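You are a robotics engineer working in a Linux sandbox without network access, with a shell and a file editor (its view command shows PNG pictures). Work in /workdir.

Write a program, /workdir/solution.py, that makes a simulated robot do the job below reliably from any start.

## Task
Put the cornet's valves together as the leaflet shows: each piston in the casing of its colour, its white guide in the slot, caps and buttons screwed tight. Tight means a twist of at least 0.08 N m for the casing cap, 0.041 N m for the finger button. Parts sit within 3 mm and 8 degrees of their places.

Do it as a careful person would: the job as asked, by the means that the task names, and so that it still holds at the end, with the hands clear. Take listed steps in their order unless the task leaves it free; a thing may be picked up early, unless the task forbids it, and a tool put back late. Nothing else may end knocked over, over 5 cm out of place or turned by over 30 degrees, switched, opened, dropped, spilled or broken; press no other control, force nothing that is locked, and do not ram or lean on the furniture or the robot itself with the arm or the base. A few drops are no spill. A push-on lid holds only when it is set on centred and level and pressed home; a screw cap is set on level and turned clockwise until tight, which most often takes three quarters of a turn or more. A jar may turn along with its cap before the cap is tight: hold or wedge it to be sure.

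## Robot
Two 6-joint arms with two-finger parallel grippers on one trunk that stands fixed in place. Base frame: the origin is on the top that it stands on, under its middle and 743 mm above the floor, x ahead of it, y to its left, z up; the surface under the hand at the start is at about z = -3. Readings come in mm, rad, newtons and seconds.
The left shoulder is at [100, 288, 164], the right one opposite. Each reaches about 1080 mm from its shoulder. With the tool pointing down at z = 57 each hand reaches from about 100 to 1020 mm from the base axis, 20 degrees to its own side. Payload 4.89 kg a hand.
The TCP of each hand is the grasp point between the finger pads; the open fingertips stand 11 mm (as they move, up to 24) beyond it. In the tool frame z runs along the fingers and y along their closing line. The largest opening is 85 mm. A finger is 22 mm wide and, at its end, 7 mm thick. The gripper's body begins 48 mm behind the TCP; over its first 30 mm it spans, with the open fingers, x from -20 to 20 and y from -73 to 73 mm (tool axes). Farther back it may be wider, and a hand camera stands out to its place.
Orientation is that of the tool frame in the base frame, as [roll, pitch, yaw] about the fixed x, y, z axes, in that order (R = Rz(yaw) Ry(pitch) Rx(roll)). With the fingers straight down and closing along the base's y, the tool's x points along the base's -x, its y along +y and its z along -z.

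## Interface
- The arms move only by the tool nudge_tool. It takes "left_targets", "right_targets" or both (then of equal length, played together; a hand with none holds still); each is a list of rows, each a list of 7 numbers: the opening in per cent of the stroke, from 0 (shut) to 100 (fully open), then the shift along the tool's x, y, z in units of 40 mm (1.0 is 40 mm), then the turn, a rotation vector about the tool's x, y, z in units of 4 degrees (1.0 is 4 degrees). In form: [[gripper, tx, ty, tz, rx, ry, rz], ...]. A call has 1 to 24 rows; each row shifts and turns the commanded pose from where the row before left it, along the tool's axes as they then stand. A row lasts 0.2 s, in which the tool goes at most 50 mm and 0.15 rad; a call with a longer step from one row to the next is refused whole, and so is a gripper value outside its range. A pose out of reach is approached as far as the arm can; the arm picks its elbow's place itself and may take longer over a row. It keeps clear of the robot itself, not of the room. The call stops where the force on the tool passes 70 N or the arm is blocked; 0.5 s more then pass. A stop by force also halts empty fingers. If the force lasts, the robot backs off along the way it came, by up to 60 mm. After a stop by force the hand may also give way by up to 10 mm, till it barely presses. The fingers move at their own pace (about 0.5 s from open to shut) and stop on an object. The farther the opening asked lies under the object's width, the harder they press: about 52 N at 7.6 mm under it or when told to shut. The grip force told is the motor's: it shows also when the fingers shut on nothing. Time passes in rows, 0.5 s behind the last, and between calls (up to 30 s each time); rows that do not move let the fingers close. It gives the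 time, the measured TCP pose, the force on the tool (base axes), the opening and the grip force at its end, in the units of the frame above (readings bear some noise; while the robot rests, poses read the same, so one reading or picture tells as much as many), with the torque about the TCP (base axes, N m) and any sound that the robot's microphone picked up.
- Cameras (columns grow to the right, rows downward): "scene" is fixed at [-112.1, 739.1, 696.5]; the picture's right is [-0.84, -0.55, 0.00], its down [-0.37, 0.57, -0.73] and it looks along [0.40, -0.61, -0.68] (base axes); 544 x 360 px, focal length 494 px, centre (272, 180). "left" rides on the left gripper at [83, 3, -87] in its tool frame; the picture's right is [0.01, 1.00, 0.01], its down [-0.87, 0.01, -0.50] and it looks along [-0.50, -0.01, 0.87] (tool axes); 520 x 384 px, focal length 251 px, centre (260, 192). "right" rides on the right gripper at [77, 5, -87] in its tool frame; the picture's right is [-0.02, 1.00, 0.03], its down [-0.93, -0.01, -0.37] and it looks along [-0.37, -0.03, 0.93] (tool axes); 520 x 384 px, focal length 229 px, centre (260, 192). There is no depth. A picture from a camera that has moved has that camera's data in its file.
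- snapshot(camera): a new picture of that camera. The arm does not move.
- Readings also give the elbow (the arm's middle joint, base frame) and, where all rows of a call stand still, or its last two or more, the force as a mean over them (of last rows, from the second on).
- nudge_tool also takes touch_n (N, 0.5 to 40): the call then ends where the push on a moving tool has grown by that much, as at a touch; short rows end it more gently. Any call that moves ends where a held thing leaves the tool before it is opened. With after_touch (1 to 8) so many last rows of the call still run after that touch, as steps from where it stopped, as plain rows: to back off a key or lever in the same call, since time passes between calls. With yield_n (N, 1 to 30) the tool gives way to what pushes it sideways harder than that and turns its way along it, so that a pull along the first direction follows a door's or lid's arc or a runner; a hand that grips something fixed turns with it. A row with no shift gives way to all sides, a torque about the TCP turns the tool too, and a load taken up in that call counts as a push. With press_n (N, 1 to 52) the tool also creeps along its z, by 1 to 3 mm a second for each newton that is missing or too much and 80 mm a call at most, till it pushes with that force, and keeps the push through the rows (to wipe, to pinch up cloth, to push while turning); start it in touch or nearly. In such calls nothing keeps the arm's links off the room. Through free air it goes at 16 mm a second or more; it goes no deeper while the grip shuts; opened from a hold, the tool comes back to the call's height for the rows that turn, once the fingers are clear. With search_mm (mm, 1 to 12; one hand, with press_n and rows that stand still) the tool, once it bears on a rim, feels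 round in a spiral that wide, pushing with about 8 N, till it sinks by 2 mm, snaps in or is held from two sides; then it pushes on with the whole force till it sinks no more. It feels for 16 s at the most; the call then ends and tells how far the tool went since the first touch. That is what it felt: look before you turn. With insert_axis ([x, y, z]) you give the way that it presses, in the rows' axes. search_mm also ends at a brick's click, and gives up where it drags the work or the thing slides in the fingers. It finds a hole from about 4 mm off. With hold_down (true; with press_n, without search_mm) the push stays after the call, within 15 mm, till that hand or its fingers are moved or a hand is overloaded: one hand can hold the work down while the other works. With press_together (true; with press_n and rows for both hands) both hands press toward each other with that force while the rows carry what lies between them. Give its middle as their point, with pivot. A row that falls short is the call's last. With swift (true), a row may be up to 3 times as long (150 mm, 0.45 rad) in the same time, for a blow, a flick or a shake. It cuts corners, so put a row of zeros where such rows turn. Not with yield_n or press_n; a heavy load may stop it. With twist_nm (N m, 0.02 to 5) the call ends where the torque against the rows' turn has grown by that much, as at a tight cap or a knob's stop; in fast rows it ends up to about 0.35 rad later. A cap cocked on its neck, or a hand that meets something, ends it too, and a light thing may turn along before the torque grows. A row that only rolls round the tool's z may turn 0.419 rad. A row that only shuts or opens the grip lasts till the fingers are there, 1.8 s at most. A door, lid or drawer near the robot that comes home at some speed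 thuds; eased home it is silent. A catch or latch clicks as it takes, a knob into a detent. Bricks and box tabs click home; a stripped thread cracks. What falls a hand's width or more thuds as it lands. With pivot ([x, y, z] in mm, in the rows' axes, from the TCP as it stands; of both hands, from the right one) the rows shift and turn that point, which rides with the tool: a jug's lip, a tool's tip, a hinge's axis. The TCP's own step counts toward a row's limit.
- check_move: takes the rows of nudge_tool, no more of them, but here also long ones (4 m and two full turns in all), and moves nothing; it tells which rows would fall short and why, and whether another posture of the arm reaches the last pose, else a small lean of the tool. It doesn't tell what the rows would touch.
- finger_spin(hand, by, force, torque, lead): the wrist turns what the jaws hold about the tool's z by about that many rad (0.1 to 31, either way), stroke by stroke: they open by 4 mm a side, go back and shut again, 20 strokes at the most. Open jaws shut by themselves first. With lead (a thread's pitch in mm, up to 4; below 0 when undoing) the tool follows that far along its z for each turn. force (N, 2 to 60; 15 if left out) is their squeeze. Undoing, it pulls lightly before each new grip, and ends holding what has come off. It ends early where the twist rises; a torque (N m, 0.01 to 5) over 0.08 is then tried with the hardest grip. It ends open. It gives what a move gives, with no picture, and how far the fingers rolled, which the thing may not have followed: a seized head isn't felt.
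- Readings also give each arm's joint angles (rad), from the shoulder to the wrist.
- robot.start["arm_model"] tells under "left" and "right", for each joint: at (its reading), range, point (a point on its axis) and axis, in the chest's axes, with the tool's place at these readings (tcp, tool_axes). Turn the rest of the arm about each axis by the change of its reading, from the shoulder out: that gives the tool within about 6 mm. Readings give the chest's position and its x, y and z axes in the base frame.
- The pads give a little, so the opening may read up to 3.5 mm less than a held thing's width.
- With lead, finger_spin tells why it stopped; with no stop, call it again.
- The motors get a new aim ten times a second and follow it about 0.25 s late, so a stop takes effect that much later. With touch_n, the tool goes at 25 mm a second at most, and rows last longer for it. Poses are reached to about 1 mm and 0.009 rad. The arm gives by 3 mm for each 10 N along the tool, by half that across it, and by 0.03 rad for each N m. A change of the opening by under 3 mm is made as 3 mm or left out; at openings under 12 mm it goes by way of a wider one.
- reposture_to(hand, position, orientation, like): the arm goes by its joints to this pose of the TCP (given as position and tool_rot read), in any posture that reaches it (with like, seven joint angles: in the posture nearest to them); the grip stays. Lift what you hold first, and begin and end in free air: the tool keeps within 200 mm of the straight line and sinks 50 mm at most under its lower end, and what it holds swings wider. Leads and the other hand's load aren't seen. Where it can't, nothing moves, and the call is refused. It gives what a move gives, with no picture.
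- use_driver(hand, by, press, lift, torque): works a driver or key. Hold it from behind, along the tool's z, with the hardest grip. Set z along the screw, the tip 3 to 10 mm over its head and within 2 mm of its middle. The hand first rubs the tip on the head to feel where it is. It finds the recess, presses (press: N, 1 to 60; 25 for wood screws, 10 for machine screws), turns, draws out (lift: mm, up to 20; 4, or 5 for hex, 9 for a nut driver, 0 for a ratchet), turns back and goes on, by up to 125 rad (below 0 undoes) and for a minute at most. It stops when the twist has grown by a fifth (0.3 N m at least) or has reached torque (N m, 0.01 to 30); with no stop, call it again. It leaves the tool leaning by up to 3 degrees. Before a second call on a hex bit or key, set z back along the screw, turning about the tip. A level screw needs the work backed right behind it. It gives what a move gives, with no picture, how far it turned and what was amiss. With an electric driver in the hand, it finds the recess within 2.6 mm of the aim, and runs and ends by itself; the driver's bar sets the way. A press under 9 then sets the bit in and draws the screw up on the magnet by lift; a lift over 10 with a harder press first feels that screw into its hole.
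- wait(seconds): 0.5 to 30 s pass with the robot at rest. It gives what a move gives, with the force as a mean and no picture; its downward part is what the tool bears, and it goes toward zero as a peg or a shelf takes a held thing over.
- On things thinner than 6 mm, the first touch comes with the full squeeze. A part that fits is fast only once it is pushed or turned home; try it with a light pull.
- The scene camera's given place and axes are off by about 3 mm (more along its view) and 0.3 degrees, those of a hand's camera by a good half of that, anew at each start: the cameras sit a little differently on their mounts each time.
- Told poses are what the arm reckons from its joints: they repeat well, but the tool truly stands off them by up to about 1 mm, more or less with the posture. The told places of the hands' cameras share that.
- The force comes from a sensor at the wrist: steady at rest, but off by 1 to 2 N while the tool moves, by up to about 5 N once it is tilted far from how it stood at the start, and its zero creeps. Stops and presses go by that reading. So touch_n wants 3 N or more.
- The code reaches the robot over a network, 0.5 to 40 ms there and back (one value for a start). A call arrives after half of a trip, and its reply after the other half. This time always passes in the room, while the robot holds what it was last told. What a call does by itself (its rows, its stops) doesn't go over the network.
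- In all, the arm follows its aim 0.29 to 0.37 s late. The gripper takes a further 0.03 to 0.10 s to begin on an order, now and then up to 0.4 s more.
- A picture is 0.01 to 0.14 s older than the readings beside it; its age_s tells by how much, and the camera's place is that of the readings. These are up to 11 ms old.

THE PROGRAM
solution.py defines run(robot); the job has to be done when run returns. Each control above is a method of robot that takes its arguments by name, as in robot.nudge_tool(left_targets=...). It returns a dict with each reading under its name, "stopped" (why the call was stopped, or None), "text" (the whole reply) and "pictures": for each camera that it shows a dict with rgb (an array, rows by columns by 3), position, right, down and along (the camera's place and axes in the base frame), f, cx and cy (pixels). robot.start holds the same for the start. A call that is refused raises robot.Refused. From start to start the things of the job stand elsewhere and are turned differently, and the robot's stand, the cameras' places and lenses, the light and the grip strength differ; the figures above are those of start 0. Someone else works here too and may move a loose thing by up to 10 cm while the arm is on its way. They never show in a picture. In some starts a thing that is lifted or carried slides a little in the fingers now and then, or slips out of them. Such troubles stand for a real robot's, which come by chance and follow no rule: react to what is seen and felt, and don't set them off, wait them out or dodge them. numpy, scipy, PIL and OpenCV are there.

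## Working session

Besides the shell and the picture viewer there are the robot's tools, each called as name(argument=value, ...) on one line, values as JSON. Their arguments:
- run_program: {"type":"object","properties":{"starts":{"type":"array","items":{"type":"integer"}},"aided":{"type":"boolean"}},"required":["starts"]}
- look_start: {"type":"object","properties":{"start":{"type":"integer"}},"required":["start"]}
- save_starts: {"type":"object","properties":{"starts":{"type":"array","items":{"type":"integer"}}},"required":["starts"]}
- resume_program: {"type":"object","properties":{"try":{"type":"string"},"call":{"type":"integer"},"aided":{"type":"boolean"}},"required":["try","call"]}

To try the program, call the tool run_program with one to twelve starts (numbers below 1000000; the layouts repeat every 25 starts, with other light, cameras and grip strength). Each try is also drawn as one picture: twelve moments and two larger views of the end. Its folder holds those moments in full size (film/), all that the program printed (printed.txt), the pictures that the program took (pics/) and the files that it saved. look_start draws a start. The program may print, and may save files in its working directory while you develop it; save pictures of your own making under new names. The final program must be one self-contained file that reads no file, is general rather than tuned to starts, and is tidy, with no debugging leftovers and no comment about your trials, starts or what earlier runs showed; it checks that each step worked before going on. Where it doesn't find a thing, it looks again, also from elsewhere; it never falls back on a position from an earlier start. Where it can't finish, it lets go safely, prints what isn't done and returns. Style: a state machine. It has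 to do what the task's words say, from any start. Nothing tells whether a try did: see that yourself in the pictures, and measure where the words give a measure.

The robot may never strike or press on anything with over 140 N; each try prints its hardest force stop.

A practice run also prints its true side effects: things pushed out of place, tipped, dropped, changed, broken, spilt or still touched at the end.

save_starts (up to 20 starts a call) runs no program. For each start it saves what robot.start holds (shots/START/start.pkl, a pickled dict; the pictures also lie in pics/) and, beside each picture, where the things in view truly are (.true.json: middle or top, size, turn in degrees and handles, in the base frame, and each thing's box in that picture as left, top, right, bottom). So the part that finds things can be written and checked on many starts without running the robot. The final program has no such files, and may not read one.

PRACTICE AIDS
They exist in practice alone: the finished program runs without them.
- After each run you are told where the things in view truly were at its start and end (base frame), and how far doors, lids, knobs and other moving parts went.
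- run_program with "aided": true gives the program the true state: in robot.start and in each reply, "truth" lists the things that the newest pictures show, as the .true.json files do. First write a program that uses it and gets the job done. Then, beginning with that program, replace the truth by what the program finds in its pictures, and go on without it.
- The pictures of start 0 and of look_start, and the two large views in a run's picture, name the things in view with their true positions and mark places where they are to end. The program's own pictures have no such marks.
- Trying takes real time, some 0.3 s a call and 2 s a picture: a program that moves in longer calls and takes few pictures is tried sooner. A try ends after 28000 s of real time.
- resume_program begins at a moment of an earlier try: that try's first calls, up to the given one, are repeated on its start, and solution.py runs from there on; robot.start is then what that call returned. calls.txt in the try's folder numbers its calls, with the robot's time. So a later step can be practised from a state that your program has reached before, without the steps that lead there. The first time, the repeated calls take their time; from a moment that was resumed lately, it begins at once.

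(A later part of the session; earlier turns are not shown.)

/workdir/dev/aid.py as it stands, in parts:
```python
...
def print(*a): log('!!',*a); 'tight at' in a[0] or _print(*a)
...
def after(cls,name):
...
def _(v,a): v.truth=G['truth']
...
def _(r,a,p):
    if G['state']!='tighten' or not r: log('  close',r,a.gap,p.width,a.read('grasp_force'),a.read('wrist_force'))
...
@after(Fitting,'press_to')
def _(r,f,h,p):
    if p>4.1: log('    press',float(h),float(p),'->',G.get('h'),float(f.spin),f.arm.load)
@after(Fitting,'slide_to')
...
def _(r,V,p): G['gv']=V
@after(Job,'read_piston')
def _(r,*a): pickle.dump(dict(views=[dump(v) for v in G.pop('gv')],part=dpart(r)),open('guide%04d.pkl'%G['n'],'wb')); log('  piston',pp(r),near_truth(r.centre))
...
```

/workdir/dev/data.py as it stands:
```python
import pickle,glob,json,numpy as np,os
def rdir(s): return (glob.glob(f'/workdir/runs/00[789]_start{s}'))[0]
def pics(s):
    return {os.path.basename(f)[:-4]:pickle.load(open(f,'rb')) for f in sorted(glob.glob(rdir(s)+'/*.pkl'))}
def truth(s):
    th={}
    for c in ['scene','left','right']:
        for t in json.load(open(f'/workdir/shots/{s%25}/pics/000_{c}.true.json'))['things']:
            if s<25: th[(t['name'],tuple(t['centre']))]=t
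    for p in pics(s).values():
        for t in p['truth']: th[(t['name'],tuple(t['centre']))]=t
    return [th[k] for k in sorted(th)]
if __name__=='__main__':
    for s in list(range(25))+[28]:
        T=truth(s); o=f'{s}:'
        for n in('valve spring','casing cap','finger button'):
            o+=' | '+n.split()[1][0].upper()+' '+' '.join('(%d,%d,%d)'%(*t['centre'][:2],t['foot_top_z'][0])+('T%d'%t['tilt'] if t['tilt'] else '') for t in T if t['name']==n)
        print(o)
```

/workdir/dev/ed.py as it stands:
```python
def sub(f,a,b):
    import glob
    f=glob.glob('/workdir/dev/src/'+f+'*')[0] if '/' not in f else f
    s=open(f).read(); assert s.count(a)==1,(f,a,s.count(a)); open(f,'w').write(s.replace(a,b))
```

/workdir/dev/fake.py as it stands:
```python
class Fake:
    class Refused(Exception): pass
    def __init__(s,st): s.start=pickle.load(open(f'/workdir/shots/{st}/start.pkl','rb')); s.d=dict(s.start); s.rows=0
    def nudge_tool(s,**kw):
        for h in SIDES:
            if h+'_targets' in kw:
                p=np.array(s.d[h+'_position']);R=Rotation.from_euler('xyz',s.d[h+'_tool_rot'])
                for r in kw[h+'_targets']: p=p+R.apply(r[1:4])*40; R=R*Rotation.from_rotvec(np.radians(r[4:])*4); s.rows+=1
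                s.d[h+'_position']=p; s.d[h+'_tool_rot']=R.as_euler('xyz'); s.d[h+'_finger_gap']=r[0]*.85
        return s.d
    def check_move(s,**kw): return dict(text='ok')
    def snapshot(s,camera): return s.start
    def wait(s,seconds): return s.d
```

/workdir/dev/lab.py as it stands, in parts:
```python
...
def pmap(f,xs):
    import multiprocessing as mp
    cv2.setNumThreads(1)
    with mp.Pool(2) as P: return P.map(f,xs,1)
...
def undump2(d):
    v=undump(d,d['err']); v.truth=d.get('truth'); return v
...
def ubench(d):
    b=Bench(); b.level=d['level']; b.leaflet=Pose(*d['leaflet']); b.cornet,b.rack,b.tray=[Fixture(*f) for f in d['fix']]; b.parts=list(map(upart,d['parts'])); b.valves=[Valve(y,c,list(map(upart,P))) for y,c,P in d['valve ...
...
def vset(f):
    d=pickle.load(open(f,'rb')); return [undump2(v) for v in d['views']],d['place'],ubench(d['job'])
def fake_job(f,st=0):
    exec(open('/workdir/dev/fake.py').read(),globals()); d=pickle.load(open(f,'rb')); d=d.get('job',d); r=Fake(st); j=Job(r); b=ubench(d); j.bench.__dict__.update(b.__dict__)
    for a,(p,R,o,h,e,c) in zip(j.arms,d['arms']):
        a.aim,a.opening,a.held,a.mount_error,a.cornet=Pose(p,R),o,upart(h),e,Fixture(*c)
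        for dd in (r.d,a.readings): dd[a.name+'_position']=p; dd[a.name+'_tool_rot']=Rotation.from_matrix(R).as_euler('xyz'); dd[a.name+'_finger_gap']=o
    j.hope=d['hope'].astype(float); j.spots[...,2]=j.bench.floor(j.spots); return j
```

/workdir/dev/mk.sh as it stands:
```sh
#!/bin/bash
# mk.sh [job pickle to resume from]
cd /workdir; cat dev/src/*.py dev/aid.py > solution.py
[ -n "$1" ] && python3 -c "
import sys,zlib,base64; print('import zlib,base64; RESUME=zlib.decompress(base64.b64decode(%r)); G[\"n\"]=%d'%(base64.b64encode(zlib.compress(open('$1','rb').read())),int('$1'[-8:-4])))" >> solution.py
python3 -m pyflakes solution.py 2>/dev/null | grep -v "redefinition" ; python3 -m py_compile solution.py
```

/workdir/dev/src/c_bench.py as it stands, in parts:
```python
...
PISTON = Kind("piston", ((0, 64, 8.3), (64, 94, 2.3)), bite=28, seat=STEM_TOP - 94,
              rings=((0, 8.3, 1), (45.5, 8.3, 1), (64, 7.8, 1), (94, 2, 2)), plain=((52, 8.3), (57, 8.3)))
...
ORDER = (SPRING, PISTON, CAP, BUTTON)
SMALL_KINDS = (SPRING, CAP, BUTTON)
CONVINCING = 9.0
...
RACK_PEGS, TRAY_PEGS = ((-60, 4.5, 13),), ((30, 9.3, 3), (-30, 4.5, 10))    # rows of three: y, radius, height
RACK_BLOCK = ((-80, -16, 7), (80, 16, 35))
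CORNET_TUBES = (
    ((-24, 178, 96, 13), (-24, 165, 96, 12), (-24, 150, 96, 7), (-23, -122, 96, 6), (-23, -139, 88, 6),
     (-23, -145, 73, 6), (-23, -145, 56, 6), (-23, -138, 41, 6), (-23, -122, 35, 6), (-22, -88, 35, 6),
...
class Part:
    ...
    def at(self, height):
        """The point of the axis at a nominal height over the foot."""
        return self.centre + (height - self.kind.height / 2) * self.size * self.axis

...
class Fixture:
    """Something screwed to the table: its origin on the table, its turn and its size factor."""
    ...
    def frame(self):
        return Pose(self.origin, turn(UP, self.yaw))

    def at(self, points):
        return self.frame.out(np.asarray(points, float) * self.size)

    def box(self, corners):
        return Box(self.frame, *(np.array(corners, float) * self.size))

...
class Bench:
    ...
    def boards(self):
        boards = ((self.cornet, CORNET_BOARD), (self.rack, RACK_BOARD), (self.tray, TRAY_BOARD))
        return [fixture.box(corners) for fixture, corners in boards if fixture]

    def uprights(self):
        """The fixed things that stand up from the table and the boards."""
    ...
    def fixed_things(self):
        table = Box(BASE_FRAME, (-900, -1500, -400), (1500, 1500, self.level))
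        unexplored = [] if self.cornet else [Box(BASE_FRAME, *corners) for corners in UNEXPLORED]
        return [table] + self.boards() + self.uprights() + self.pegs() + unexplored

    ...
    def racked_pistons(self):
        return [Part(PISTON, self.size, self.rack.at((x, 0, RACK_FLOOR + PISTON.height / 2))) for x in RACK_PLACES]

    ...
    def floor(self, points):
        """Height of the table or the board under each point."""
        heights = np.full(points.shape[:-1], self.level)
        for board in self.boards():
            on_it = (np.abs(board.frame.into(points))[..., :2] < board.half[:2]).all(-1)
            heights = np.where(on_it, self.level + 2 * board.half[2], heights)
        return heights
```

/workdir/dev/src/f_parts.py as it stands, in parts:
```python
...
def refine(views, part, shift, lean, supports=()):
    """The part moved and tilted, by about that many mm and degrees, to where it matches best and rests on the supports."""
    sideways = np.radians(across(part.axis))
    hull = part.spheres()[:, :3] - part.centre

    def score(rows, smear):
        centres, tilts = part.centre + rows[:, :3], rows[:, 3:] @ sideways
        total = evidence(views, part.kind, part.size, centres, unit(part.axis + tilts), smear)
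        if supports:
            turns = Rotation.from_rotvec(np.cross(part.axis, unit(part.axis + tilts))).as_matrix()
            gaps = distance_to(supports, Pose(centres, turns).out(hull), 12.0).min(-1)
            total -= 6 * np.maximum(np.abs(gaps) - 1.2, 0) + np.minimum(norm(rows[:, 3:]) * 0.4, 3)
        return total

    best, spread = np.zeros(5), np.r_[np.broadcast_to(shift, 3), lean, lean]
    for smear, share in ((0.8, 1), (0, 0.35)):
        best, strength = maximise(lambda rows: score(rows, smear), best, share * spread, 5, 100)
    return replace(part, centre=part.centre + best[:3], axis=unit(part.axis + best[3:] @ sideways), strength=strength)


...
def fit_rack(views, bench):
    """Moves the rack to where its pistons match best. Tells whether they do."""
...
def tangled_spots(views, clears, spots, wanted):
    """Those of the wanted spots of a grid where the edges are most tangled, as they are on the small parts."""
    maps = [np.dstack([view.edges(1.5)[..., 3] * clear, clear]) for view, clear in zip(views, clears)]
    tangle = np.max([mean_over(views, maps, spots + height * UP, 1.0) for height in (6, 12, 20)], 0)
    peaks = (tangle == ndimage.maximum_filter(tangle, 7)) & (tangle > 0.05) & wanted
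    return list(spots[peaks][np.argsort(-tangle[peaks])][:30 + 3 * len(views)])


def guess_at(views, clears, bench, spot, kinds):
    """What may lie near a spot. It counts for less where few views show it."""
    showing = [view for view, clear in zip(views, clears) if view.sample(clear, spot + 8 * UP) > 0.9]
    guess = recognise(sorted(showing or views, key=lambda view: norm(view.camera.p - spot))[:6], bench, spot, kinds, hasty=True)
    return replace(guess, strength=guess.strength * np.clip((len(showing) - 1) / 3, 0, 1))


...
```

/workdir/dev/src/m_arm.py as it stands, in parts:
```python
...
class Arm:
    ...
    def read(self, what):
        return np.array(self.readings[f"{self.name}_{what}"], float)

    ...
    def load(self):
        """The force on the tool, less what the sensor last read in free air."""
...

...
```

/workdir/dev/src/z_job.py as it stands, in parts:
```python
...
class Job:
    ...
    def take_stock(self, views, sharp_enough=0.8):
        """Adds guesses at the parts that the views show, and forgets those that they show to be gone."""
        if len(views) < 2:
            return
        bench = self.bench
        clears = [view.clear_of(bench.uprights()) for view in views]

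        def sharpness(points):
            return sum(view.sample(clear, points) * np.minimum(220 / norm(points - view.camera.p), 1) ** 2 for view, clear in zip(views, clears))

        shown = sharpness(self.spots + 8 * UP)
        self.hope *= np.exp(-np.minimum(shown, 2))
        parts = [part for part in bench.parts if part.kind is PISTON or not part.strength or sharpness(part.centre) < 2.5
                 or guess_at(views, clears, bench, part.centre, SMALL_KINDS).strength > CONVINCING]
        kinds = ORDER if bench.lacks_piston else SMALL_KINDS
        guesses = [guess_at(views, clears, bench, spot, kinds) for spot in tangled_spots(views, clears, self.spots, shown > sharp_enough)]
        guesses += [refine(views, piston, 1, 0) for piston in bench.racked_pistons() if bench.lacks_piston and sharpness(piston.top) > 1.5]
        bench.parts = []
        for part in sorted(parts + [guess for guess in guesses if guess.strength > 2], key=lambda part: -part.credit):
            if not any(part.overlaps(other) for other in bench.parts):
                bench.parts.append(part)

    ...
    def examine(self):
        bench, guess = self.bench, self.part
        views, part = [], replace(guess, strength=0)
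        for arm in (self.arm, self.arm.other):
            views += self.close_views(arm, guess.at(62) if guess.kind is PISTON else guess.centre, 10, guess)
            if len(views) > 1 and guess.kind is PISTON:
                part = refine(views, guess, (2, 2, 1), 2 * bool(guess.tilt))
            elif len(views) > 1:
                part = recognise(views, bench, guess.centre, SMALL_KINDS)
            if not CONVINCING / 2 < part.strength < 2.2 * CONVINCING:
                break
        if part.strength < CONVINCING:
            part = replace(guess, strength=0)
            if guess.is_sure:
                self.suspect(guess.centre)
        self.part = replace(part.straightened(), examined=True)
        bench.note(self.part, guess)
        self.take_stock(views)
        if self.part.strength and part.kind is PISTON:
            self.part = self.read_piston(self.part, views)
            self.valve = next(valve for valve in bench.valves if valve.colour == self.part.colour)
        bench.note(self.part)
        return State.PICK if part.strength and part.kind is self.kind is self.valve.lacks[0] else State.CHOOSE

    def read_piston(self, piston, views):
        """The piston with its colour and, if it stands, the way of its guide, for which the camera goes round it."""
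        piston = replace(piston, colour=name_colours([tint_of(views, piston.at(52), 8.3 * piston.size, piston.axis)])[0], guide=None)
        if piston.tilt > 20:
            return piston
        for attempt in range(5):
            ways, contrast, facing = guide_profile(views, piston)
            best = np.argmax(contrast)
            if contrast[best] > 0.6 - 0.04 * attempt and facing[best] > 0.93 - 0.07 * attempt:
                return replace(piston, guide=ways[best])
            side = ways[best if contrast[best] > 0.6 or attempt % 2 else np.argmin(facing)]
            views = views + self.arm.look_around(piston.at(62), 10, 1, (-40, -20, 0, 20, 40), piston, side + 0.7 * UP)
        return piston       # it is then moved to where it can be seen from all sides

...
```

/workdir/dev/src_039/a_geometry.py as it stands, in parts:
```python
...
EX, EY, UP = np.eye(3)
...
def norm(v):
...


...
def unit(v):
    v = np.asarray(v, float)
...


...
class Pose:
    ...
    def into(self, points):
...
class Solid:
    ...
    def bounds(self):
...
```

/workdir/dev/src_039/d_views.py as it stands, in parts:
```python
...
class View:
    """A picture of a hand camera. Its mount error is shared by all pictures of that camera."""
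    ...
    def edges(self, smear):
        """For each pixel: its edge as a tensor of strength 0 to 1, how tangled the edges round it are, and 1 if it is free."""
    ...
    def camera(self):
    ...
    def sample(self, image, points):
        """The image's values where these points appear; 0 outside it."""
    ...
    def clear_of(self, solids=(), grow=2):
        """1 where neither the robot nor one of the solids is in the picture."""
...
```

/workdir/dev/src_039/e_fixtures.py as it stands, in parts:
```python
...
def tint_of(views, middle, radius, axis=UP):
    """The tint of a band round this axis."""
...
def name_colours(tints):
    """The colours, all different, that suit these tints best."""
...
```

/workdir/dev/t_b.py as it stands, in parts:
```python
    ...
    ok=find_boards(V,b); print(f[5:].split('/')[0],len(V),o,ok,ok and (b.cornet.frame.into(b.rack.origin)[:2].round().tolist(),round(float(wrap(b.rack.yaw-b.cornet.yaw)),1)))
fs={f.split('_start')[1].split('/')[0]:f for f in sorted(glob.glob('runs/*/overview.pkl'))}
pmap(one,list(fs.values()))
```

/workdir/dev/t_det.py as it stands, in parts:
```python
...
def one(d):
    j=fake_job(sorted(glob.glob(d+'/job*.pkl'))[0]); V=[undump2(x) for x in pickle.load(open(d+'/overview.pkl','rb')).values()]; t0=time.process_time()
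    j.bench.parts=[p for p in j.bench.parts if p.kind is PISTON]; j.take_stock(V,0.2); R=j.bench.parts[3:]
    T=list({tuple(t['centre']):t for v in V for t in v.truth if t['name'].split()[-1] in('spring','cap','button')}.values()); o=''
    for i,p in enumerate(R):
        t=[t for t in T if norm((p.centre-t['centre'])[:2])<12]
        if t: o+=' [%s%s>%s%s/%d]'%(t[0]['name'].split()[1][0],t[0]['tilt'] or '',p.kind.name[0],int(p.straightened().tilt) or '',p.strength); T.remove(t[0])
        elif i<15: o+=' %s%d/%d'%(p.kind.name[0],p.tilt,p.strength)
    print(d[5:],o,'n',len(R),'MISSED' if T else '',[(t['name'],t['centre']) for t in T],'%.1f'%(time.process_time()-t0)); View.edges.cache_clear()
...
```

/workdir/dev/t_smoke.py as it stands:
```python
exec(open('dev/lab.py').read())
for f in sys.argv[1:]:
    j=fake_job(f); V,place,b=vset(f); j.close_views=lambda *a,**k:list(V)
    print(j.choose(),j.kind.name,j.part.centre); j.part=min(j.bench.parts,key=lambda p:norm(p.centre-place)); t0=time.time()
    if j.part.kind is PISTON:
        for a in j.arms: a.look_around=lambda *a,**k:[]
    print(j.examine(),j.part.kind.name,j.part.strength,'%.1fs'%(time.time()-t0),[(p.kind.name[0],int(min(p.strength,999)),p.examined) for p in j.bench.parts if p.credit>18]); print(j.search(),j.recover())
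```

```bash
cd /workdir; sed -n 45,175p runs/041_start25/log.txt | cut -c1-170 | grep -v "EXAMINE\|close True" | grep -v "T80\|T9[0-9] s\|T89 s\|T101 s" | head -90
```

```text
230 CHOOSE piston red piston[214.1 423.1  60.7] T0 s999
250   views right 4 [214.1 423.1  76.9] | true blue piston [ -2.1 -15.1 -15.9] T0 Y-77.0
265 !! Setback: the left arm was stopped on its way: the arm fell short.
265 RECOVER right t461 cpu58 mem376
266 CHOOSE piston red piston[214.1 423.1  60.7] T0 s999
285   views right 4 [214.1 423.1  76.9] | true blue piston [ -3.1 -14.1 -15.9] T0 Y-77.0
306   views left 4 [214.1 423.1  76.9] | true blue piston [ -3.1 -14.1 -15.9] T0 Y-77.0
313   piston piston[211.  409.3  60.6] T0 s16 blue g-153 | true blue piston [-0.  -0.3  0.4] T0 Y-77.0
313 PICK right t556 cpu72 mem376
320 CARRY right t574 cpu72 mem376
320 SET_DOWN right t574 cpu76 mem376
324   hand piston[-0.7 -0.  45.5] T179 s16 blue g123 -> [0. 0. 0.] 0.00 miss [-0.3  0.2 -0.2] | true blue piston [ 0.5 -1.   0.3] T0 Y-74.0
328 CHOOSE piston red piston[273.3 416.5  60.7] T0 s999
345   views right 4 [273.3 416.5  76.9] | true red piston [ -2.3 -15.5 -15.9] T0 Y-62.0
345 SEARCH right t646 cpu161 mem476
364   views left 4 [ 86.  418.    6.8] | true blue piston [ 22.  -94.    0.2] T90 Y-104.0
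364 CHOOSE piston red piston[332.4 409.8  60.7] T0 s999
383   views right 4 [332.4 409.8  76.9] | true green piston [ -2.4 -13.8 -15.9] T0 Y-147.0
383 SEARCH right t734 cpu199 mem476
397   views right 3 [ -40.  -503.     6.8] | true finger button [208.  338.    6.2] T0 Y169.0
397 SEARCH right t774 cpu205 mem476
415   views right 4 [  56.  -416.     6.8] | true finger button [112.  251.    6.2] T0 Y169.0
434   views left 4 [215.7 306.3  19.2] | true blue piston [-107.7   17.7  -12.2] T90 Y-104.0
434 SEARCH left t849 cpu237 mem476
452   views right 4 [ 659.  -137.     6.8] | true finger button [-314.    80.    -1.8] T0 Y66.0
469   views right 4 [ -42.  -512.7    5.9] | true finger button [210.  347.7   7.1] T0 Y169.0
485   views left 4 [ -42.  -512.7    5.9] | true finger button [210.  347.7   7.1] T0 Y169.0
485 AID ERROR read_piston KeyError('gv')
485 PICK right t939 cpu261 mem476
485 !! Setback: no hand gets at the piston.
485 RECOVER right t939 cpu266 mem476
505   views left 4 [126.6 320.2   5.9] | true blue piston [-18.6   3.8   1.1] T90 Y-104.0
505 AID ERROR read_piston KeyError('gv')
505 PICK left t986 cpu274 mem476
512 CARRY left t1024 cpu287 mem476
512 SET_DOWN left t1024 cpu287 mem476
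517   hand piston[14.   0.  53.4] T144 s27 -> [-19.1   0.    6.3] 32.49 miss [-0.4  0.1 -0.1] | true blue piston [-0.7 -0.1 -1.8] T32 Y17.0
517 !! Setback: the piston has slid in the fingers.
517 RECOVER left t1032 cpu288 mem476
518 CARRY left t1033 cpu288 mem476
518 SET_DOWN left t1033 cpu288 mem476
523   hand piston[-5.1  0.  59.7] T177 s27 -> [0. 0. 0.] 0.00 miss [ 0.2 -0.4 -0.1] | true blue piston [-0.4 -0.4 -1.7] T1 Y105.0
526 CHOOSE piston red piston[320.   20.   47.9] T0 s27
544   views left 4 [320.   20.   64.2] | true blue piston [  0.   -1.  -16.2] T0 Y105.0
549   piston piston[319.8  19.4  47.7] T0 s36 blue g10 | true blue piston [ 0.2 -0.4  0.3] T0 Y105.0
549 PICK left t1100 cpu295 mem476
557 CARRY left t1122 cpu295 mem476
561   hand piston[ 0.1 -0.  45.4] T179 s36 blue g125 -> [0. 0. 0.] 0.00 miss [ 0.3  0.3 -0.2] | true blue piston [-0.9 -0.3  0.7] T0 Y-95.0
561 INSERT left t1128 cpu295 mem476
563 AID ERROR press_to TypeError('_() takes 4 positional arguments but 5 were given')
566   sinks True to -10.00 at -10.1 [0. 0.] 0.00 [0.2 0.7 2.1]
567     slide -21.9 0.00 [1.7 1.5 1.8] [0.3 0.3 0. ]
568     slide -52.8 0.00 [-0.2  1.1  1.5] [0.3 0.5 0. ]
569     press -66.50 11.50 -> -65.1* 0.00 [-0.1  0.4  1.8]
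569 RELEASE left t1150 cpu295 mem476
571 CHECK left t1153 cpu295 mem476
575    proud -1.08 True [-0.1  0.4  1.8] 0.00
576 CHOOSE piston red piston[210.4 409.6  60.5] T0 s16 blue g-153
576 SEARCH left t1162 cpu295 mem476
591   views left 3 [ 32.  442.    6.8] | true red piston [238.  -40.   54.2] T0 Y-62.0
591 CHOOSE piston red piston[210.4 409.6  60.5] T0 s16 blue g-153
591 SEARCH left t1185 cpu300 mem476
610   views right 4 [  74.  -458.     6.8] | true finger button [ 94.  293.    6.2] T0 Y169.0
610 CHOOSE piston red piston[210.4 409.6  60.5] T0 s16 blue g-153
630   views right 4 [210.5 409.6  76.7] | true red piston [ 59.5  -7.6 -15.7] T0 Y-62.0
649   views left 4 [193.6 297.8   5.6] | true red piston [ 76.4 104.2  55.4] T0 Y-62.0
672   views right 4 [193.6 297.8   5.6] | true red piston [ 76.4 104.2  55.4] T0 Y-62.0
672 AID ERROR read_piston KeyError('gv')
672 PICK left t1347 cpu339 mem476
682 !! Setback: the piston is not where it was seen.
682 RECOVER left t1390 cpu349 mem476
697   views left 3 [154.6 510.8   6.8] | true red piston [ 115.4 -108.8   54.2] T0 Y-62.0
716   views right 4 [154.6 510.8   6.8] | true red piston [ 115.4 -108.8   54.2] T0 Y-62.0
716 SEARCH left t1433 cpu382 mem476
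735   views left 4 [122.  391.    6.8] | true red piston [148.   11.   54.2] T0 Y-62.0
735 SEARCH left t1489 cpu399 mem476
751   views left 4 [ 59.  382.    6.8] | true red piston [211.   20.   54.2] T0 Y-62.0
760 DISAGREE left hand would fall short: row 11, 12, 13, 14, 15, 16, 17, 18, 19, 20, 21, 22, 23, 24 (row 11: the arm would meet the robot's body; short by 1.0 mm and 0.10
761 DISAGREE left hand would fall short: row 5, 6, 7, 8, 9, 10, 11, 12, 13, 14, 15, 16, 17, 18, 19, 20, 21, 22, 23, 24 (row 5: the arm would meet the robot's body; short 
762 DISAGREE left hand would fall short: row 6, 7, 8, 9, 10, 11, 12, 13, 14, 15, 16, 17, 18, 19 (row 6: the arm would meet the robot's body; short by 2.0 mm and 0.14 rad;
771   views left 4 [-39.9 328.1   5.2] | true casing cap [ 130.9 -232.1   -2.2] T0 Y-67.0
771 CHOOSE piston red piston[266.6 402.4  55.9] T4 s10
771 SEARCH left t1560 cpu430 mem476
792   views left 4 [ 92.  463.    6.8] | true red piston [178.  -61.   54.2] T0 Y-62.0
792 CHOOSE piston red piston[266.6 402.4  55.9] T4 s10
809   views right 4 [265.4 402.   72.2] | true red piston [  4.6   0.  -11.2] T0 Y-62.0
809   piston piston[270.  402.3  58.8] T0 s24 red g-150 | true red piston [ 0.  -0.3  2.2] T0 Y-62.0
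809 PICK right t1650 cpu456 mem476
816 CARRY right t1677 cpu456 mem476
822   hand piston[ 0.1 -0.  47.2] T180 s24 red g30 -> [0. 0. 0.] 0.00 miss [ 0.3 -0.2  0.1] | true red piston [-0.5 -0.5  2.1] T0 Y-98.0
```

```bash
cd /workdir; cat > dev/t.py <<'E'
exec(open('dev/lab.py').read())
# every true resting place of parts over the runs: jumps between successive sightings, not in hand
import collections
for d in sorted(glob.glob('runs/03[589]_*')+glob.glob('runs/041_*')):
    seen=set()
    for f in sorted(glob.glob(d+'/views*.pkl')):
        D=pickle.load(open(f,'rb')); j=D['job']; k=j['fix'][0][2]; L=j['level']; rack=Fixture(*j['fix'][1]); cor=Fixture(*j['fix'][0])
        for v in D['views']:
            for t in v['truth'] or []:
                n=t['name'].split()[-1]
                if n in('spring','piston','cap','button'):
                    c=np.array(t['centre'],float); z=(c[2]-L)/k
                    lim={'spring':32,'cap':23,'button':24,'piston':62}[n]
                    if z>lim and z<100 and not (n=='spring' and abs(cor.frame.into(c)[0])<4) and (n,tuple((c/6).round())) not in seen:
                        seen.add((n,tuple((c/6).round()))); print(d[5:],f[-8:-4],t['name'],'z%.0f T%d'%(z,t['tilt']),'rack',(rack.frame.into(c)/k).round(),'cornet',(cor.frame.into(c)/k).round())
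E
time OMP_NUM_THREADS=1 python3 dev/t.py
```

```text
041_start25 0345 blue piston z81 T0 rack [-30.  -3.  81.] cornet [  8. 295.  81.]
real	0m2.301s
user	0m0.681s
sys	0m0.718s
```

```bash
cd /workdir/dev; cp -r src src_041; cat > /tmp/e.py <<'E'
from ed import sub
sub('c_','''RACK_BLOCK = ((-80, -16, 7), (80, 16, 35))
''','''RACK_BLOCK = ((-80, -16, 7), (80, 16, 35))
RACK_LEDGES = tuple(((start, -16, 7), (end, 16, 35)) for start, end in ((-80, -64), (-46, -9), (9, 46), (64, 80)))
''')
sub('c_','''        """Height of the table or the board under each point."""
        heights = np.full(points.shape[:-1], self.level)
        for board in self.boards():
            on_it = (np.abs(board.frame.into(points))[..., :2] < board.half[:2]).all(-1)
            heights = np.where(on_it, self.level + 2 * board.half[2], heights)
''','''        """Height of the table, the board or the ledge between the rack's holes under each point."""
        heights = np.full(points.shape[:-1], self.level)
        for board in self.boards() + [self.rack.box(ledge) for ledge in RACK_LEDGES]:
            on_it = (np.abs(board.frame.into(points))[..., :2] < board.half[:2]).all(-1)
            heights = np.where(on_it, board.bounds[1, 2], heights)
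''')
sub('f_','''    return replace(part, centre=part.centre + best[:3], axis=unit(part.axis + best[3:] @ sideways), strength=strength)
''','''    part = replace(part, centre=part.centre + best[:3], axis=unit(part.axis + best[3:] @ sideways), strength=strength)
    return coloured(views, part) if part.kind is PISTON else part


def coloured(views, piston):
    """The piston with the colour of its band. Many straight edges look like a lying piston, but have no such band."""
    band, metal = (tint_of(views, piston.at(height), 8.3 * piston.size, piston.axis) for height in (52, 30))
    vivid = np.clip((norm(band) + (band - metal) @ unit(band) - 0.24) / 0.14, piston.tilt < 20, 1)
    return replace(piston, colour=name_colours([band])[0], guide=None, strength=piston.strength * vivid)
''')
sub('z_','''        bench = self.bench
        clears = [view.clear_of(bench.uprights()) for view in views]

        def sharpness(points):
            return sum(view.sample(clear, points) * np.minimum(220 / norm(points - view.camera.p), 1) ** 2 for view, clear in zip(views, clears))

        shown = sharpness(self.spots + 8 * UP)
        self.hope *= np.exp(-np.minimum(shown, 2))
        parts = [part for part in bench.parts if part.kind is PISTON or not part.strength or sharpness(part.centre) < 2.5
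                 or guess_at(views, clears, bench, part.centre, SMALL_KINDS).strength > CONVINCING]
        kinds = ORDER if bench.lacks_piston else SMALL_KINDS
        guesses = [guess_at(views, clears, bench, spot, kinds) for spot in tangled_spots(views, clears, self.spots, shown > sharp_enough)]
        guesses += [refine(views, piston, 1, 0) for piston in bench.racked_pistons() if bench.lacks_piston and sharpness(piston.top) > 1.5]
''','''        bench, guesses, heights = self.bench, [], self.spots[..., 2]
        kinds = ORDER if bench.lacks_piston else SMALL_KINDS

        def sharpness(points):
            return sum(view.sample(clear, points) * np.minimum(220 / norm(points - view.camera.p), 1) ** 2 for view, clear in zip(views, clears))

        for tier in (heights == heights.max(), heights < heights.max()):        # on the rack's block, and below it
            taller = [solid for solid in bench.uprights() if solid.bounds[1, 2] > heights[tier].max() + 1]
            clears = [view.clear_of(taller) for view in views]
            shown = sharpness(self.spots + 8 * UP) * tier
            self.hope *= np.exp(-np.minimum(shown, 2))
            guesses += [guess_at(views, clears, bench, spot, kinds) for spot in tangled_spots(views, clears, self.spots, shown > sharp_enough)]
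        guesses += [refine(views, piston, 1, 0) for piston in bench.racked_pistons() if bench.lacks_piston and sharpness(piston.top) > 1.5]
        parts = [part for part in bench.parts if part.kind is PISTON or not part.strength or sharpness(part.centre) < 2.5
                 or guess_at(views, clears, bench, part.centre, SMALL_KINDS).strength > CONVINCING]
''')
sub('z_','''        if part.strength < CONVINCING:
            part = replace(guess, strength=0)
''','''        if part.strength < CONVINCING or any(part.colour == valve.colour and part.kind not in valve.lacks for valve in bench.valves):
            part = replace(guess, strength=0)
''')
sub('z_','''        """The piston with its colour and, if it stands, the way of its guide, for which the camera goes round it."""
        piston = replace(piston, colour=name_colours([tint_of(views, piston.at(52), 8.3 * piston.size, piston.axis)])[0], guide=None)
        if piston.tilt > 20:
            return piston
        for attempt in range(5):
''','''        """A standing piston with the way of its guide, for which the camera goes round it."""
        for attempt in range(5):
''')
sub('z_','''            self.part = self.read_piston(self.part, views)
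            self.valve = next(valve for valve in bench.valves if valve.colour == self.part.colour)
''','''            self.valve = next(valve for valve in bench.valves if valve.colour == part.colour)
            if part.tilt < 20:
                self.part = self.find_guide(self.part, views)
''')
sub('z_','def read_piston','def find_guide')
sub('/workdir/dev/aid.py',"@after(Job,'read_piston')","@after(Job,'find_guide')")
sub('/workdir/dev/aid.py',"def _(r,f,h,p):\n    if p>4.1","def _(r,f,h,p,*x):\n    if p>4.1")
E
python3 /tmp/e.py 2>&1 || PYTHONPATH=. python3 /tmp/e.py; cd ..; dev/mk.sh; cat > dev/t.py <<'E'
exec(open('dev/lab.py').read())
def one(f):
    j=fake_job(f); V,place,b=vset(f); t0=time.time()
    if 'start25' in f and '041' in f: j.bench.rack=replace(j.bench.rack,origin=j.bench.rack.origin+[-2.4,-14.5,0]); j.bench.fixed=j.bench.fixed_things(); j.spots[...,2]=j.bench.floor(j.spots); j.bench.parts=[]
    j.take_stock(V); T={t['name']+str(t['centre']):t for v in V for t in v.truth}.values()
    print(f,'%.0fs'%(time.time()-t0),[(p.kind.name,int(min(p.strength,999)),int(p.tilt),'z%d'%p.centre[2],'d%d'%min(norm(p.centre-t['centre']) for t in T)) for p in j.bench.parts if p.strength>5 and norm(p.centre-j.bench.rack.origin)<200])
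pmap(one,['runs/041_start25/views0345.pkl','runs/041_start25/views0383.pkl','runs/041_start25/views0809.pkl','runs/041_start25/views0364.pkl','runs/041_start25/views0630.pkl','runs/041_start53/views0871.pkl'])
E
OMP_NUM_THREADS=1 python3 dev/t.py
```

```text
Traceback (most recent call last):
  File "/tmp/e.py", line 1, in <module>
    from ed import sub
ModuleNotFoundError: No module named 'ed'
runs/041_start25/views0345.pkl 19s [('piston', 47, 0, 'z60', 'd0'), ('piston', 41, 0, 'z60', 'd1'), ('piston', 36, 0, 'z84', 'd1')]
runs/041_start25/views0383.pkl 20s [('piston', 34, 0, 'z60', 'd0'), ('piston', 28, 0, 'z60', 'd0'), ('button', 11, 54, 'z11', 'd115'), ('cap', 9, 90, 'z18', 'd56')]
runs/041_start25/views0364.pkl 18s [('piston', 38, 0, 'z61', 'd1'), ('piston', 20, 89, 'z5', 'd3'), ('piston', 6, 79, 'z24', 'd100'), ('spring', 5, 91, 'z42', 'd77')]
runs/041_start25/views0809.pkl 19s [('piston', 38, 0, 'z60', 'd1'), ('piston', 37, 0, 'z61', 'd0'), ('button', 5, 53, 'z11', 'd119')]
runs/041_start53/views0871.pkl 7s [('piston', 35, 0, 'z58', 'd0'), ('cap', 13, 92, 'z11', 'd132'), ('cap', 8, 91, 'z19', 'd125'), ('cap', 8, 86, 'z9', 'd133'), ('cap', 7, 91, 'z17', 'd89'), ('spring', 6, 90, 'z12', 'd152'), ('cap', 6, 98, 'z19', 'd158')]
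runs/041_start25/views0630.pkl 19s [('piston', 30, 0, 'z60', 'd0')]
```

```bash
cd /workdir; cat > dev/t_rack.py <<'E'
exec(open('dev/lab.py').read())
def one(d):
    J=sorted(glob.glob(d+'/job*.pkl'))
    if not J or not os.path.exists(d+'/overview.pkl'): return
    b=ubench(pickle.load(open(J[0],'rb'))); O=[undump2(x) for x in pickle.load(open(d+'/overview.pkl','rb')).values()]
    T={t['name']:np.array(t['centre']) for v in O for t in v.truth or [] if 'piston' in t['name']}
    e=np.mean(list(T.values()),0)-b.racked_pistons()[1].centre; ok=fit_rack(O,b); e2=np.mean(list(T.values()),0)-b.racked_pistons()[1].centre
    View.edges.cache_clear()
    return '%s %.1f->%.1f %s'%(d[5:].replace('start',''),norm(e[:2]),norm(e2[:2]),'' if ok else 'NOT')
print('; '.join(x for x in pmap(one,sorted(glob.glob('runs/03[5-9]_*')+glob.glob('runs/04[1-9]_*'))) if x))
E
OMP_NUM_THREADS=1 python3 dev/t_rack.py; grep -n "fell short" -B3 runs/041_start59/log.txt | cut -c1-200; grep -h "fell short" runs/04*/log.txt runs/039*/log.txt | cut -c1-100
```

```text
035_30 1.1->1.2 ; 035_31 1.3->0.5 ; 035_32 0.4->0.4 ; 035_33 0.8->0.8 ; 035_34 2.0->0.6 ; 035_35 1.9->0.5 ; 035_43 0.5->0.5 ; 035_52 0.1->1.6 ; 035_62 1.0->0.7 ; 038_25 1.9->1.9 ; 038_36 1.4->1.3 ; 038_38 1.8->1.4 ; 038_40 1.0->1.0 ; 038_41 2.0->1.4 ; 038_42 0.9->0.9 ; 038_46 2.1->0.9 ; 038_49 1.8->1.8 ; 038_53 0.7->1.4 ; 039_25 1.6->1.6 ; 039_36 1.8->1.5 ; 039_38 1.8->1.0 ; 039_44 0.3->1.3 ; 039_47 0.6->0.6 ; 039_48 2.8->1.5 ; 039_49 1.8->1.1 ; 039_53 0.7->1.3 ; 039_71 2.0->1.0 ; 041_25 15.0->1.5 ; 041_26 0.8->0.8 ; 041_38 1.9->1.9 ; 041_47 1.0->1.0 ; 041_53 0.5->1.1 ; 041_56 0.1->1.4 ; 041_59 2.5->0.6 ; 041_60 2.9->0.8 ; 041_87 0.9->1.0 
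141-624   rec cap[ 145.8 -338.7   -2.2] T1 s34 | true casing cap [0.2 0.7 0.2] T0 Y-42.0
142-624 PICK right t1172 cpu103 mem461
143-626 DISAGREE right hand would fall short: row 9 (row 9: the arm would meet the robot's body; short by 37.0 mm and 0.0 rad; another posture of the arm reaches the last pose)
144:629 !! Setback: the right arm was stopped: the arm fell short.
--
194-694 DISAGREE right hand would fall short: row 22, 24 (row 22: the arm would meet the robot's body; short by 13.0 mm and 0.052 rad; another posture of the arm reaches the last pose)
195-695 DISAGREE right hand would fall short: row 21, 23 (row 21: the arm would meet the robot's body; short by 13.0 mm and 0.105 rad; another posture of the arm reaches the last pose)
196-699   close True 24.40 24.41 46.5 [-1.8 -1.6  2.7]
197:700 !! Setback: the right arm was stopped on its way: the arm fell short.
265 !! Setback: the left arm was stopped on its way: the arm fell short.
629 !! Setback: the right arm was stopped: the arm fell short.
700 !! Setback: the right arm was stopped on its way: the arm fell short.
699 !! Setback: the right arm was stopped on its way: the arm fell short.
205 !! Setback: the left arm was stopped on its way: the arm fell short.
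489 !! Setback: the left arm was stopped: the arm fell short.
514 !! Setback: the left arm was stopped: the arm fell short.
577 !! Setback: the left arm was stopped: the arm fell short.
608 !! Setback: the left arm was stopped: the arm fell short.
516 !! Setback: the right arm was stopped: the arm fell short.
```

```bash
cd /workdir; dev/mk.sh; OMP_NUM_THREADS=1 python3 dev/t_smoke.py runs/041_start53/views0871.pkl runs/041_start59/views0624.pkl 2>&1 | tail
```

```text
State.EXAMINE piston [199.96 398.61  58.78]
State.PICK piston 21.57344680678309 12.3s [('c', 71, False), ('c', 58, False), ('c', 49, False), ('b', 40, False), ('b', 26, False), ('p', 21, True)]
State.CHOOSE State.CHOOSE
State.EXAMINE cap [ 145.81 -338.19    1.65]
State.PICK cap 34.00857835335236 6.8s [('b', 54, False), ('b', 47, False), ('s', 22, False), ('c', 34, True)]
State.CHOOSE State.CHOOSE
```

run_program(starts=[25,53,51,54,55,57,58,61,64], aided=true)

```text
start 25: the program ran to its end; ended at 2076 s after 1016 calls; force stops 0; side effects: none; picture: runs/042_start25/film.png
truly, at the start (base frame, mm): valve spring middle [365.0, 354.0, 25.0], turned 161.0 degrees; red piston middle [271.0, 401.0, 61.0], turned -62.0 degrees; valve spring middle [381.0, 183.0, 17.0], turned -52.0 degrees; green piston middle [330.0, 396.0, 61.0], turned -147.0 degrees; valve spring middle [288.0, 321.0, 25.0], turned -89.0 degrees; blue piston middle [212.0, 408.0, 61.0], turned -77.0 degrees; casing cap middle [299.0, 187.0, 3.0], turned 28.0 degrees; finger button middle [345.0, -57.0, 5.0], turned 66.0 degrees; casing cap middle [345.0, 101.0, 3.0], turned -167.0 degrees; finger button middle [90.0, -99.0, 5.0], turned 62.0 degrees; casing cap middle [91.0, 96.0, 3.0], turned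 -67.0 degrees; finger button middle [168.0, -165.0, 13.0], turned 169.0 degrees; leaflet middle [510.0, 26.0, 130.0], turned -101.0 degrees
truly, at the end (base frame, mm): red piston middle [197.0, 128.0, 119.0], turned -102.0 degrees; green piston middle [194.0, 99.0, 119.0], turned -102.0 degrees; blue piston middle [191.0, 70.0, 119.0], turned -102.0 degrees; casing cap middle [198.0, 128.0, 142.0], turned -165.0 degrees; finger button middle [192.0, 69.0, 172.0], turned -55.0 degrees; casing cap middle [192.0, 70.0, 142.0], turned 30.0 degrees; finger button middle [198.0, 127.0, 172.0], turned 59.0 degrees; casing cap middle [195.0, 99.0, 142.0], turned 100.0 degrees; finger button middle [195.0, 98.0, 172.0], turned 4.0 degrees
The valves are put together.

start 53: the program ran to its end; ended at 2691 s after 1344 calls; force stops 0; side effects: none; picture: runs/042_start53/film.png
truly, at the start (base frame, mm): valve spring middle [69.0, 182.0, 15.0], turned -41.0 degrees; red piston middle [259.0, 393.0, 59.0], turned -60.0 degrees; valve spring middle [295.0, 99.0, 15.0], turned 136.0 degrees; green piston middle [200.0, 399.0, 59.0], turned -145.0 degrees; blue piston middle [318.0, 389.0, 59.0], turned -75.0 degrees; casing cap middle [164.0, -335.0, 2.0], turned -86.0 degrees; finger button middle [69.0, -146.0, 4.0], turned -90.0 degrees; casing cap middle [196.0, -193.0, 10.0], turned -98.0 degrees; casing cap middle [60.0, -246.0, 2.0], turned 66.0 degrees; leaflet middle [437.0, -8.0, 129.0], turned -91.0 degrees
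truly, at the end (base frame, mm): casing cap middle [194.0, 88.0, 138.0], turned -43.0 degrees; finger button middle [196.0, 117.0, 167.0], turned 22.0 degrees; casing cap middle [196.0, 117.0, 138.0], turned 73.0 degrees; finger button middle [191.0, 60.0, 167.0], turned 48.0 degrees; casing cap middle [192.0, 60.0, 138.0], turned 136.0 degrees; finger button middle [194.0, 88.0, 167.0], turned 103.0 degrees
Setback: the right arm was stopped on its way: stopped in row 8 (right hand): the held thing left the tool; the commanded pose is now the measured one.
The valves are put together.

start 51: the program ran to its end; ended at 2077 s after 1039 calls; force stops 0; side effects: none; picture: runs/042_start51/film.png
truly, at the start (base frame, mm): valve spring middle [171.0, 16.0, 13.0], turned -179.0 degrees; red piston middle [319.0, 298.0, 57.0], turned -59.0 degrees; valve spring middle [347.0, -32.0, 13.0], turned -81.0 degrees; green piston middle [260.0, 303.0, 57.0], turned -144.0 degrees; valve spring middle [141.0, -39.0, 13.0], turned -102.0 degrees; blue piston middle [379.0, 293.0, 57.0], turned -74.0 degrees; casing cap middle [195.0, -252.0, 7.0], turned -129.0 degrees; casing cap middle [150.0, -127.0, -1.0], turned 86.0 degrees; finger button middle [421.0, -281.0, 2.0], turned 77.0 degrees; leaflet middle [542.0, 27.0, 127.0], turned -99.0 degrees
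truly, at the end (base frame, mm): casing cap middle [255.0, -7.0, 138.0], turned 135.0 degrees; finger button middle [255.0, -8.0, 168.0], turned 42.0 degrees; casing cap middle [253.0, -36.0, 138.0], turned 98.0 degrees; finger button middle [253.0, -37.0, 168.0], turned 155.0 degrees; casing cap middle [257.0, 21.0, 138.0], turned 95.0 degrees; finger button middle [257.0, 21.0, 168.0], turned 85.0 degrees
The valves are put together.

start 54: the program ran to its end; ended at 2568 s after 1230 calls; force stops 0; side effects: none; picture: runs/042_start54/film.png
truly, at the start (base frame, mm): red piston middle [205.0, 342.0, 56.0], turned -53.0 degrees; green piston middle [259.0, 344.0, 56.0], turned -138.0 degrees; blue piston middle [314.0, 346.0, 56.0], turned -68.0 degrees; casing cap middle [345.0, -334.0, 3.0], turned -32.0 degrees; casing cap middle [385.0, -146.0, 3.0], turned 58.0 degrees; casing cap middle [164.0, -157.0, 3.0], turned -98.0 degrees; leaflet middle [531.0, 34.0, 131.0], turned -88.0 degrees
truly, at the end (base frame, mm): casing cap middle [231.0, 35.0, 130.0], turned 41.0 degrees; finger button middle [231.0, 35.0, 158.0], turned -5.0 degrees; casing cap middle [232.0, 9.0, 130.0], turned 15.0 degrees; finger button middle [230.0, 62.0, 158.0], turned -146.0 degrees; casing cap middle [230.0, 62.0, 130.0], turned -98.0 degrees; finger button middle [232.0, 8.0, 158.0], turned -28.0 degrees
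Setback: the left arm was stopped on its way: stopped in row 6 (left hand): the held thing left the tool; the commanded pose is now the measured one.
The valves are put together.

start 55: the program ran to its end; ended at 2259 s after 1136 calls; force stops 0; side effects: none; picture: runs/042_start55/film.png
truly, at the start (base frame, mm): red piston middle [279.0, 307.0, 54.0], turned -52.0 degrees; valve spring middle [116.0, 4.0, 11.0], turned 49.0 degrees; green piston middle [220.0, 305.0, 54.0], turned -137.0 degrees; valve spring middle [283.0, 263.0, 19.0], turned -63.0 degrees; blue piston middle [338.0, 310.0, 54.0], turned -67.0 degrees; casing cap middle [124.0, -97.0, -3.0], turned -121.0 degrees; finger button middle [432.0, -207.0, -1.0], turned -150.0 degrees; casing cap middle [230.0, -339.0, 5.0], turned -77.0 degrees; finger button middle [437.0, -362.0, -1.0], turned 41.0 degrees; casing cap middle [348.0, -218.0, 2.0], turned -66.0 degrees; leaflet middle [564.0, 125.0, 124.0], turned -84.0 degrees
truly, at the end (base frame, mm): casing cap middle [252.0, 25.0, 134.0], turned -27.0 degrees; finger button middle [252.0, 24.0, 164.0], turned -48.0 degrees; casing cap middle [253.0, -4.0, 134.0], turned 17.0 degrees; finger button middle [253.0, -4.0, 164.0], turned -33.0 degrees; casing cap middle [255.0, -33.0, 134.0], turned -93.0 degrees; finger button middle [255.0, -33.0, 164.0], turned -121.0 degrees
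The valves are put together.

start 57: the program ran to its end; ended at 2137 s after 1114 calls; force stops 0; side effects: none; picture: runs/042_start57/film.png
truly, at the start (base frame, mm): valve spring middle [480.0, 222.0, 12.0], turned -178.0 degrees; red piston middle [204.0, 366.0, 52.0], turned -53.0 degrees; valve spring middle [384.0, 14.0, 12.0], turned 80.0 degrees; green piston middle [310.0, 371.0, 52.0], turned -138.0 degrees; valve spring middle [41.0, 221.0, 12.0], turned 14.0 degrees; blue piston middle [258.0, 368.0, 52.0], turned -68.0 degrees; casing cap middle [268.0, -386.0, 0.0], turned -176.0 degrees; finger button middle [379.0, -47.0, 2.0], turned -72.0 degrees; casing cap middle [298.0, -264.0, 8.0], turned -50.0 degrees; finger button middle [245.0, -220.0, 10.0], turned 18.0 degrees; casing cap middle [391.0, -123.0, 0.0], turned 156.0 degrees; leaflet middle [558.0, -21.0, 128.0], turned -92.0 degrees
truly, at the end (base frame, mm): casing cap middle [230.0, 34.0, 124.0], turned 59.0 degrees; finger button middle [230.0, 34.0, 151.0], turned 175.0 degrees; casing cap middle [229.0, 60.0, 124.0], turned -41.0 degrees; finger button middle [229.0, 60.0, 151.0], turned 20.0 degrees; casing cap middle [228.0, 86.0, 124.0], turned 30.0 degrees; finger button middle [228.0, 86.0, 151.0], turned 21.0 degrees
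The valves are put together.

start 58: the program ran to its end; ended at 2632 s after 1381 calls; force stops 0; side effects: none; picture: runs/042_start58/film.png
truly, at the start (base frame, mm): valve spring middle [319.0, -20.0, 7.0], turned 88.0 degrees; red piston middle [236.0, 265.0, 45.0], turned -50.0 degrees; valve spring middle [305.0, 113.0, 7.0], turned -111.0 degrees; green piston middle [287.0, 271.0, 45.0], turned -135.0 degrees; valve spring middle [479.0, 228.0, 7.0], turned -56.0 degrees; blue piston middle [185.0, 260.0, 45.0], turned -65.0 degrees; casing cap middle [267.0, -307.0, 3.0], turned 77.0 degrees; finger button middle [400.0, -435.0, -3.0], turned -53.0 degrees; casing cap middle [53.0, -133.0, -5.0], turned 99.0 degrees; casing cap middle [106.0, -43.0, -5.0], turned 0.0 degrees; finger button middle [136.0, -175.0, -3.0], turned 157.0 degrees; leaflet middle [505.0, -32.0, 123.0], turned -93.0 degrees
truly, at the end (base frame, mm): casing cap middle [229.0, -68.0, 115.0], turned -123.0 degrees; finger button middle [224.0, -18.0, 141.0], turned -34.0 degrees; casing cap middle [226.0, -43.0, 115.0], turned 33.0 degrees; finger button middle [226.0, -43.0, 141.0], turned 168.0 degrees; casing cap middle [224.0, -18.0, 115.0], turned -156.0 degrees; finger button middle [229.0, -68.0, 141.0], turned -24.0 degrees
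Setback: the button is no longer on the green valve.
Setback: the button is not in the green valve.
The valves are put together.

start 61: the program ran to its end; ended at 1897 s after 984 calls; force stops 0; side effects: none; picture: runs/042_start61/film.png
truly, at the start (base frame, mm): red piston middle [222.0, 353.0, 61.0], turned -61.0 degrees; green piston middle [338.0, 341.0, 61.0], turned -146.0 degrees; valve spring middle [362.0, 41.0, 18.0], turned -94.0 degrees; blue piston middle [280.0, 347.0, 61.0], turned -76.0 degrees; casing cap middle [350.0, -292.0, 4.0], turned -93.0 degrees; casing cap middle [149.0, -296.0, 12.0], turned 51.0 degrees; casing cap middle [6.0, -215.0, 4.0], turned 49.0 degrees; leaflet middle [503.0, 14.0, 131.0], turned -101.0 degrees
truly, at the end (base frame, mm): casing cap middle [208.0, 72.0, 140.0], turned 106.0 degrees; finger button middle [208.0, 72.0, 170.0], turned 108.0 degrees; casing cap middle [205.0, 44.0, 140.0], turned 145.0 degrees; finger button middle [205.0, 44.0, 170.0], turned 0.0 degrees; casing cap middle [202.0, 15.0, 140.0], turned 158.0 degrees; finger button middle [202.0, 15.0, 170.0], turned -145.0 degrees
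The valves are put together.

start 64: the program ran to its end; ended at 2117 s after 1093 calls; force stops 0; side effects: none; picture: runs/042_start64/film.png
truly, at the start (base frame, mm): valve spring middle [386.0, 157.0, 10.0], turned 163.0 degrees; red piston middle [250.0, 283.0, 50.0], turned -52.0 degrees; valve spring middle [130.0, 26.0, 10.0], turned -167.0 degrees; green piston middle [304.0, 288.0, 50.0], turned -137.0 degrees; valve spring middle [330.0, 55.0, 10.0], turned 28.0 degrees; blue piston middle [196.0, 280.0, 50.0], turned -67.0 degrees; casing cap middle [345.0, -47.0, -3.0], turned -33.0 degrees; finger button middle [174.0, -261.0, 0.0], turned -77.0 degrees; casing cap middle [314.0, -237.0, 2.0], turned -94.0 degrees; finger button middle [334.0, -111.0, -1.0], turned -149.0 degrees; casing cap middle [404.0, -8.0, -3.0], turned -124.0 degrees; finger button middle [362.0, -275.0, 7.0], turned 20.0 degrees; leaflet middle [574.0, -6.0, 125.0], turned -83.0 degrees
truly, at the end (base frame, mm): casing cap middle [228.0, 1.0, 123.0], turned -118.0 degrees; finger button middle [230.0, -26.0, 150.0], turned 177.0 degrees; casing cap middle [230.0, -26.0, 123.0], turned 107.0 degrees; finger button middle [228.0, 0.0, 150.0], turned 75.0 degrees; casing cap middle [231.0, -52.0, 123.0], turned -89.0 degrees; finger button middle [231.0, -52.0, 150.0], turned 99.0 degrees
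Setback: the button is not where it was seen.
The valves are put together.
```

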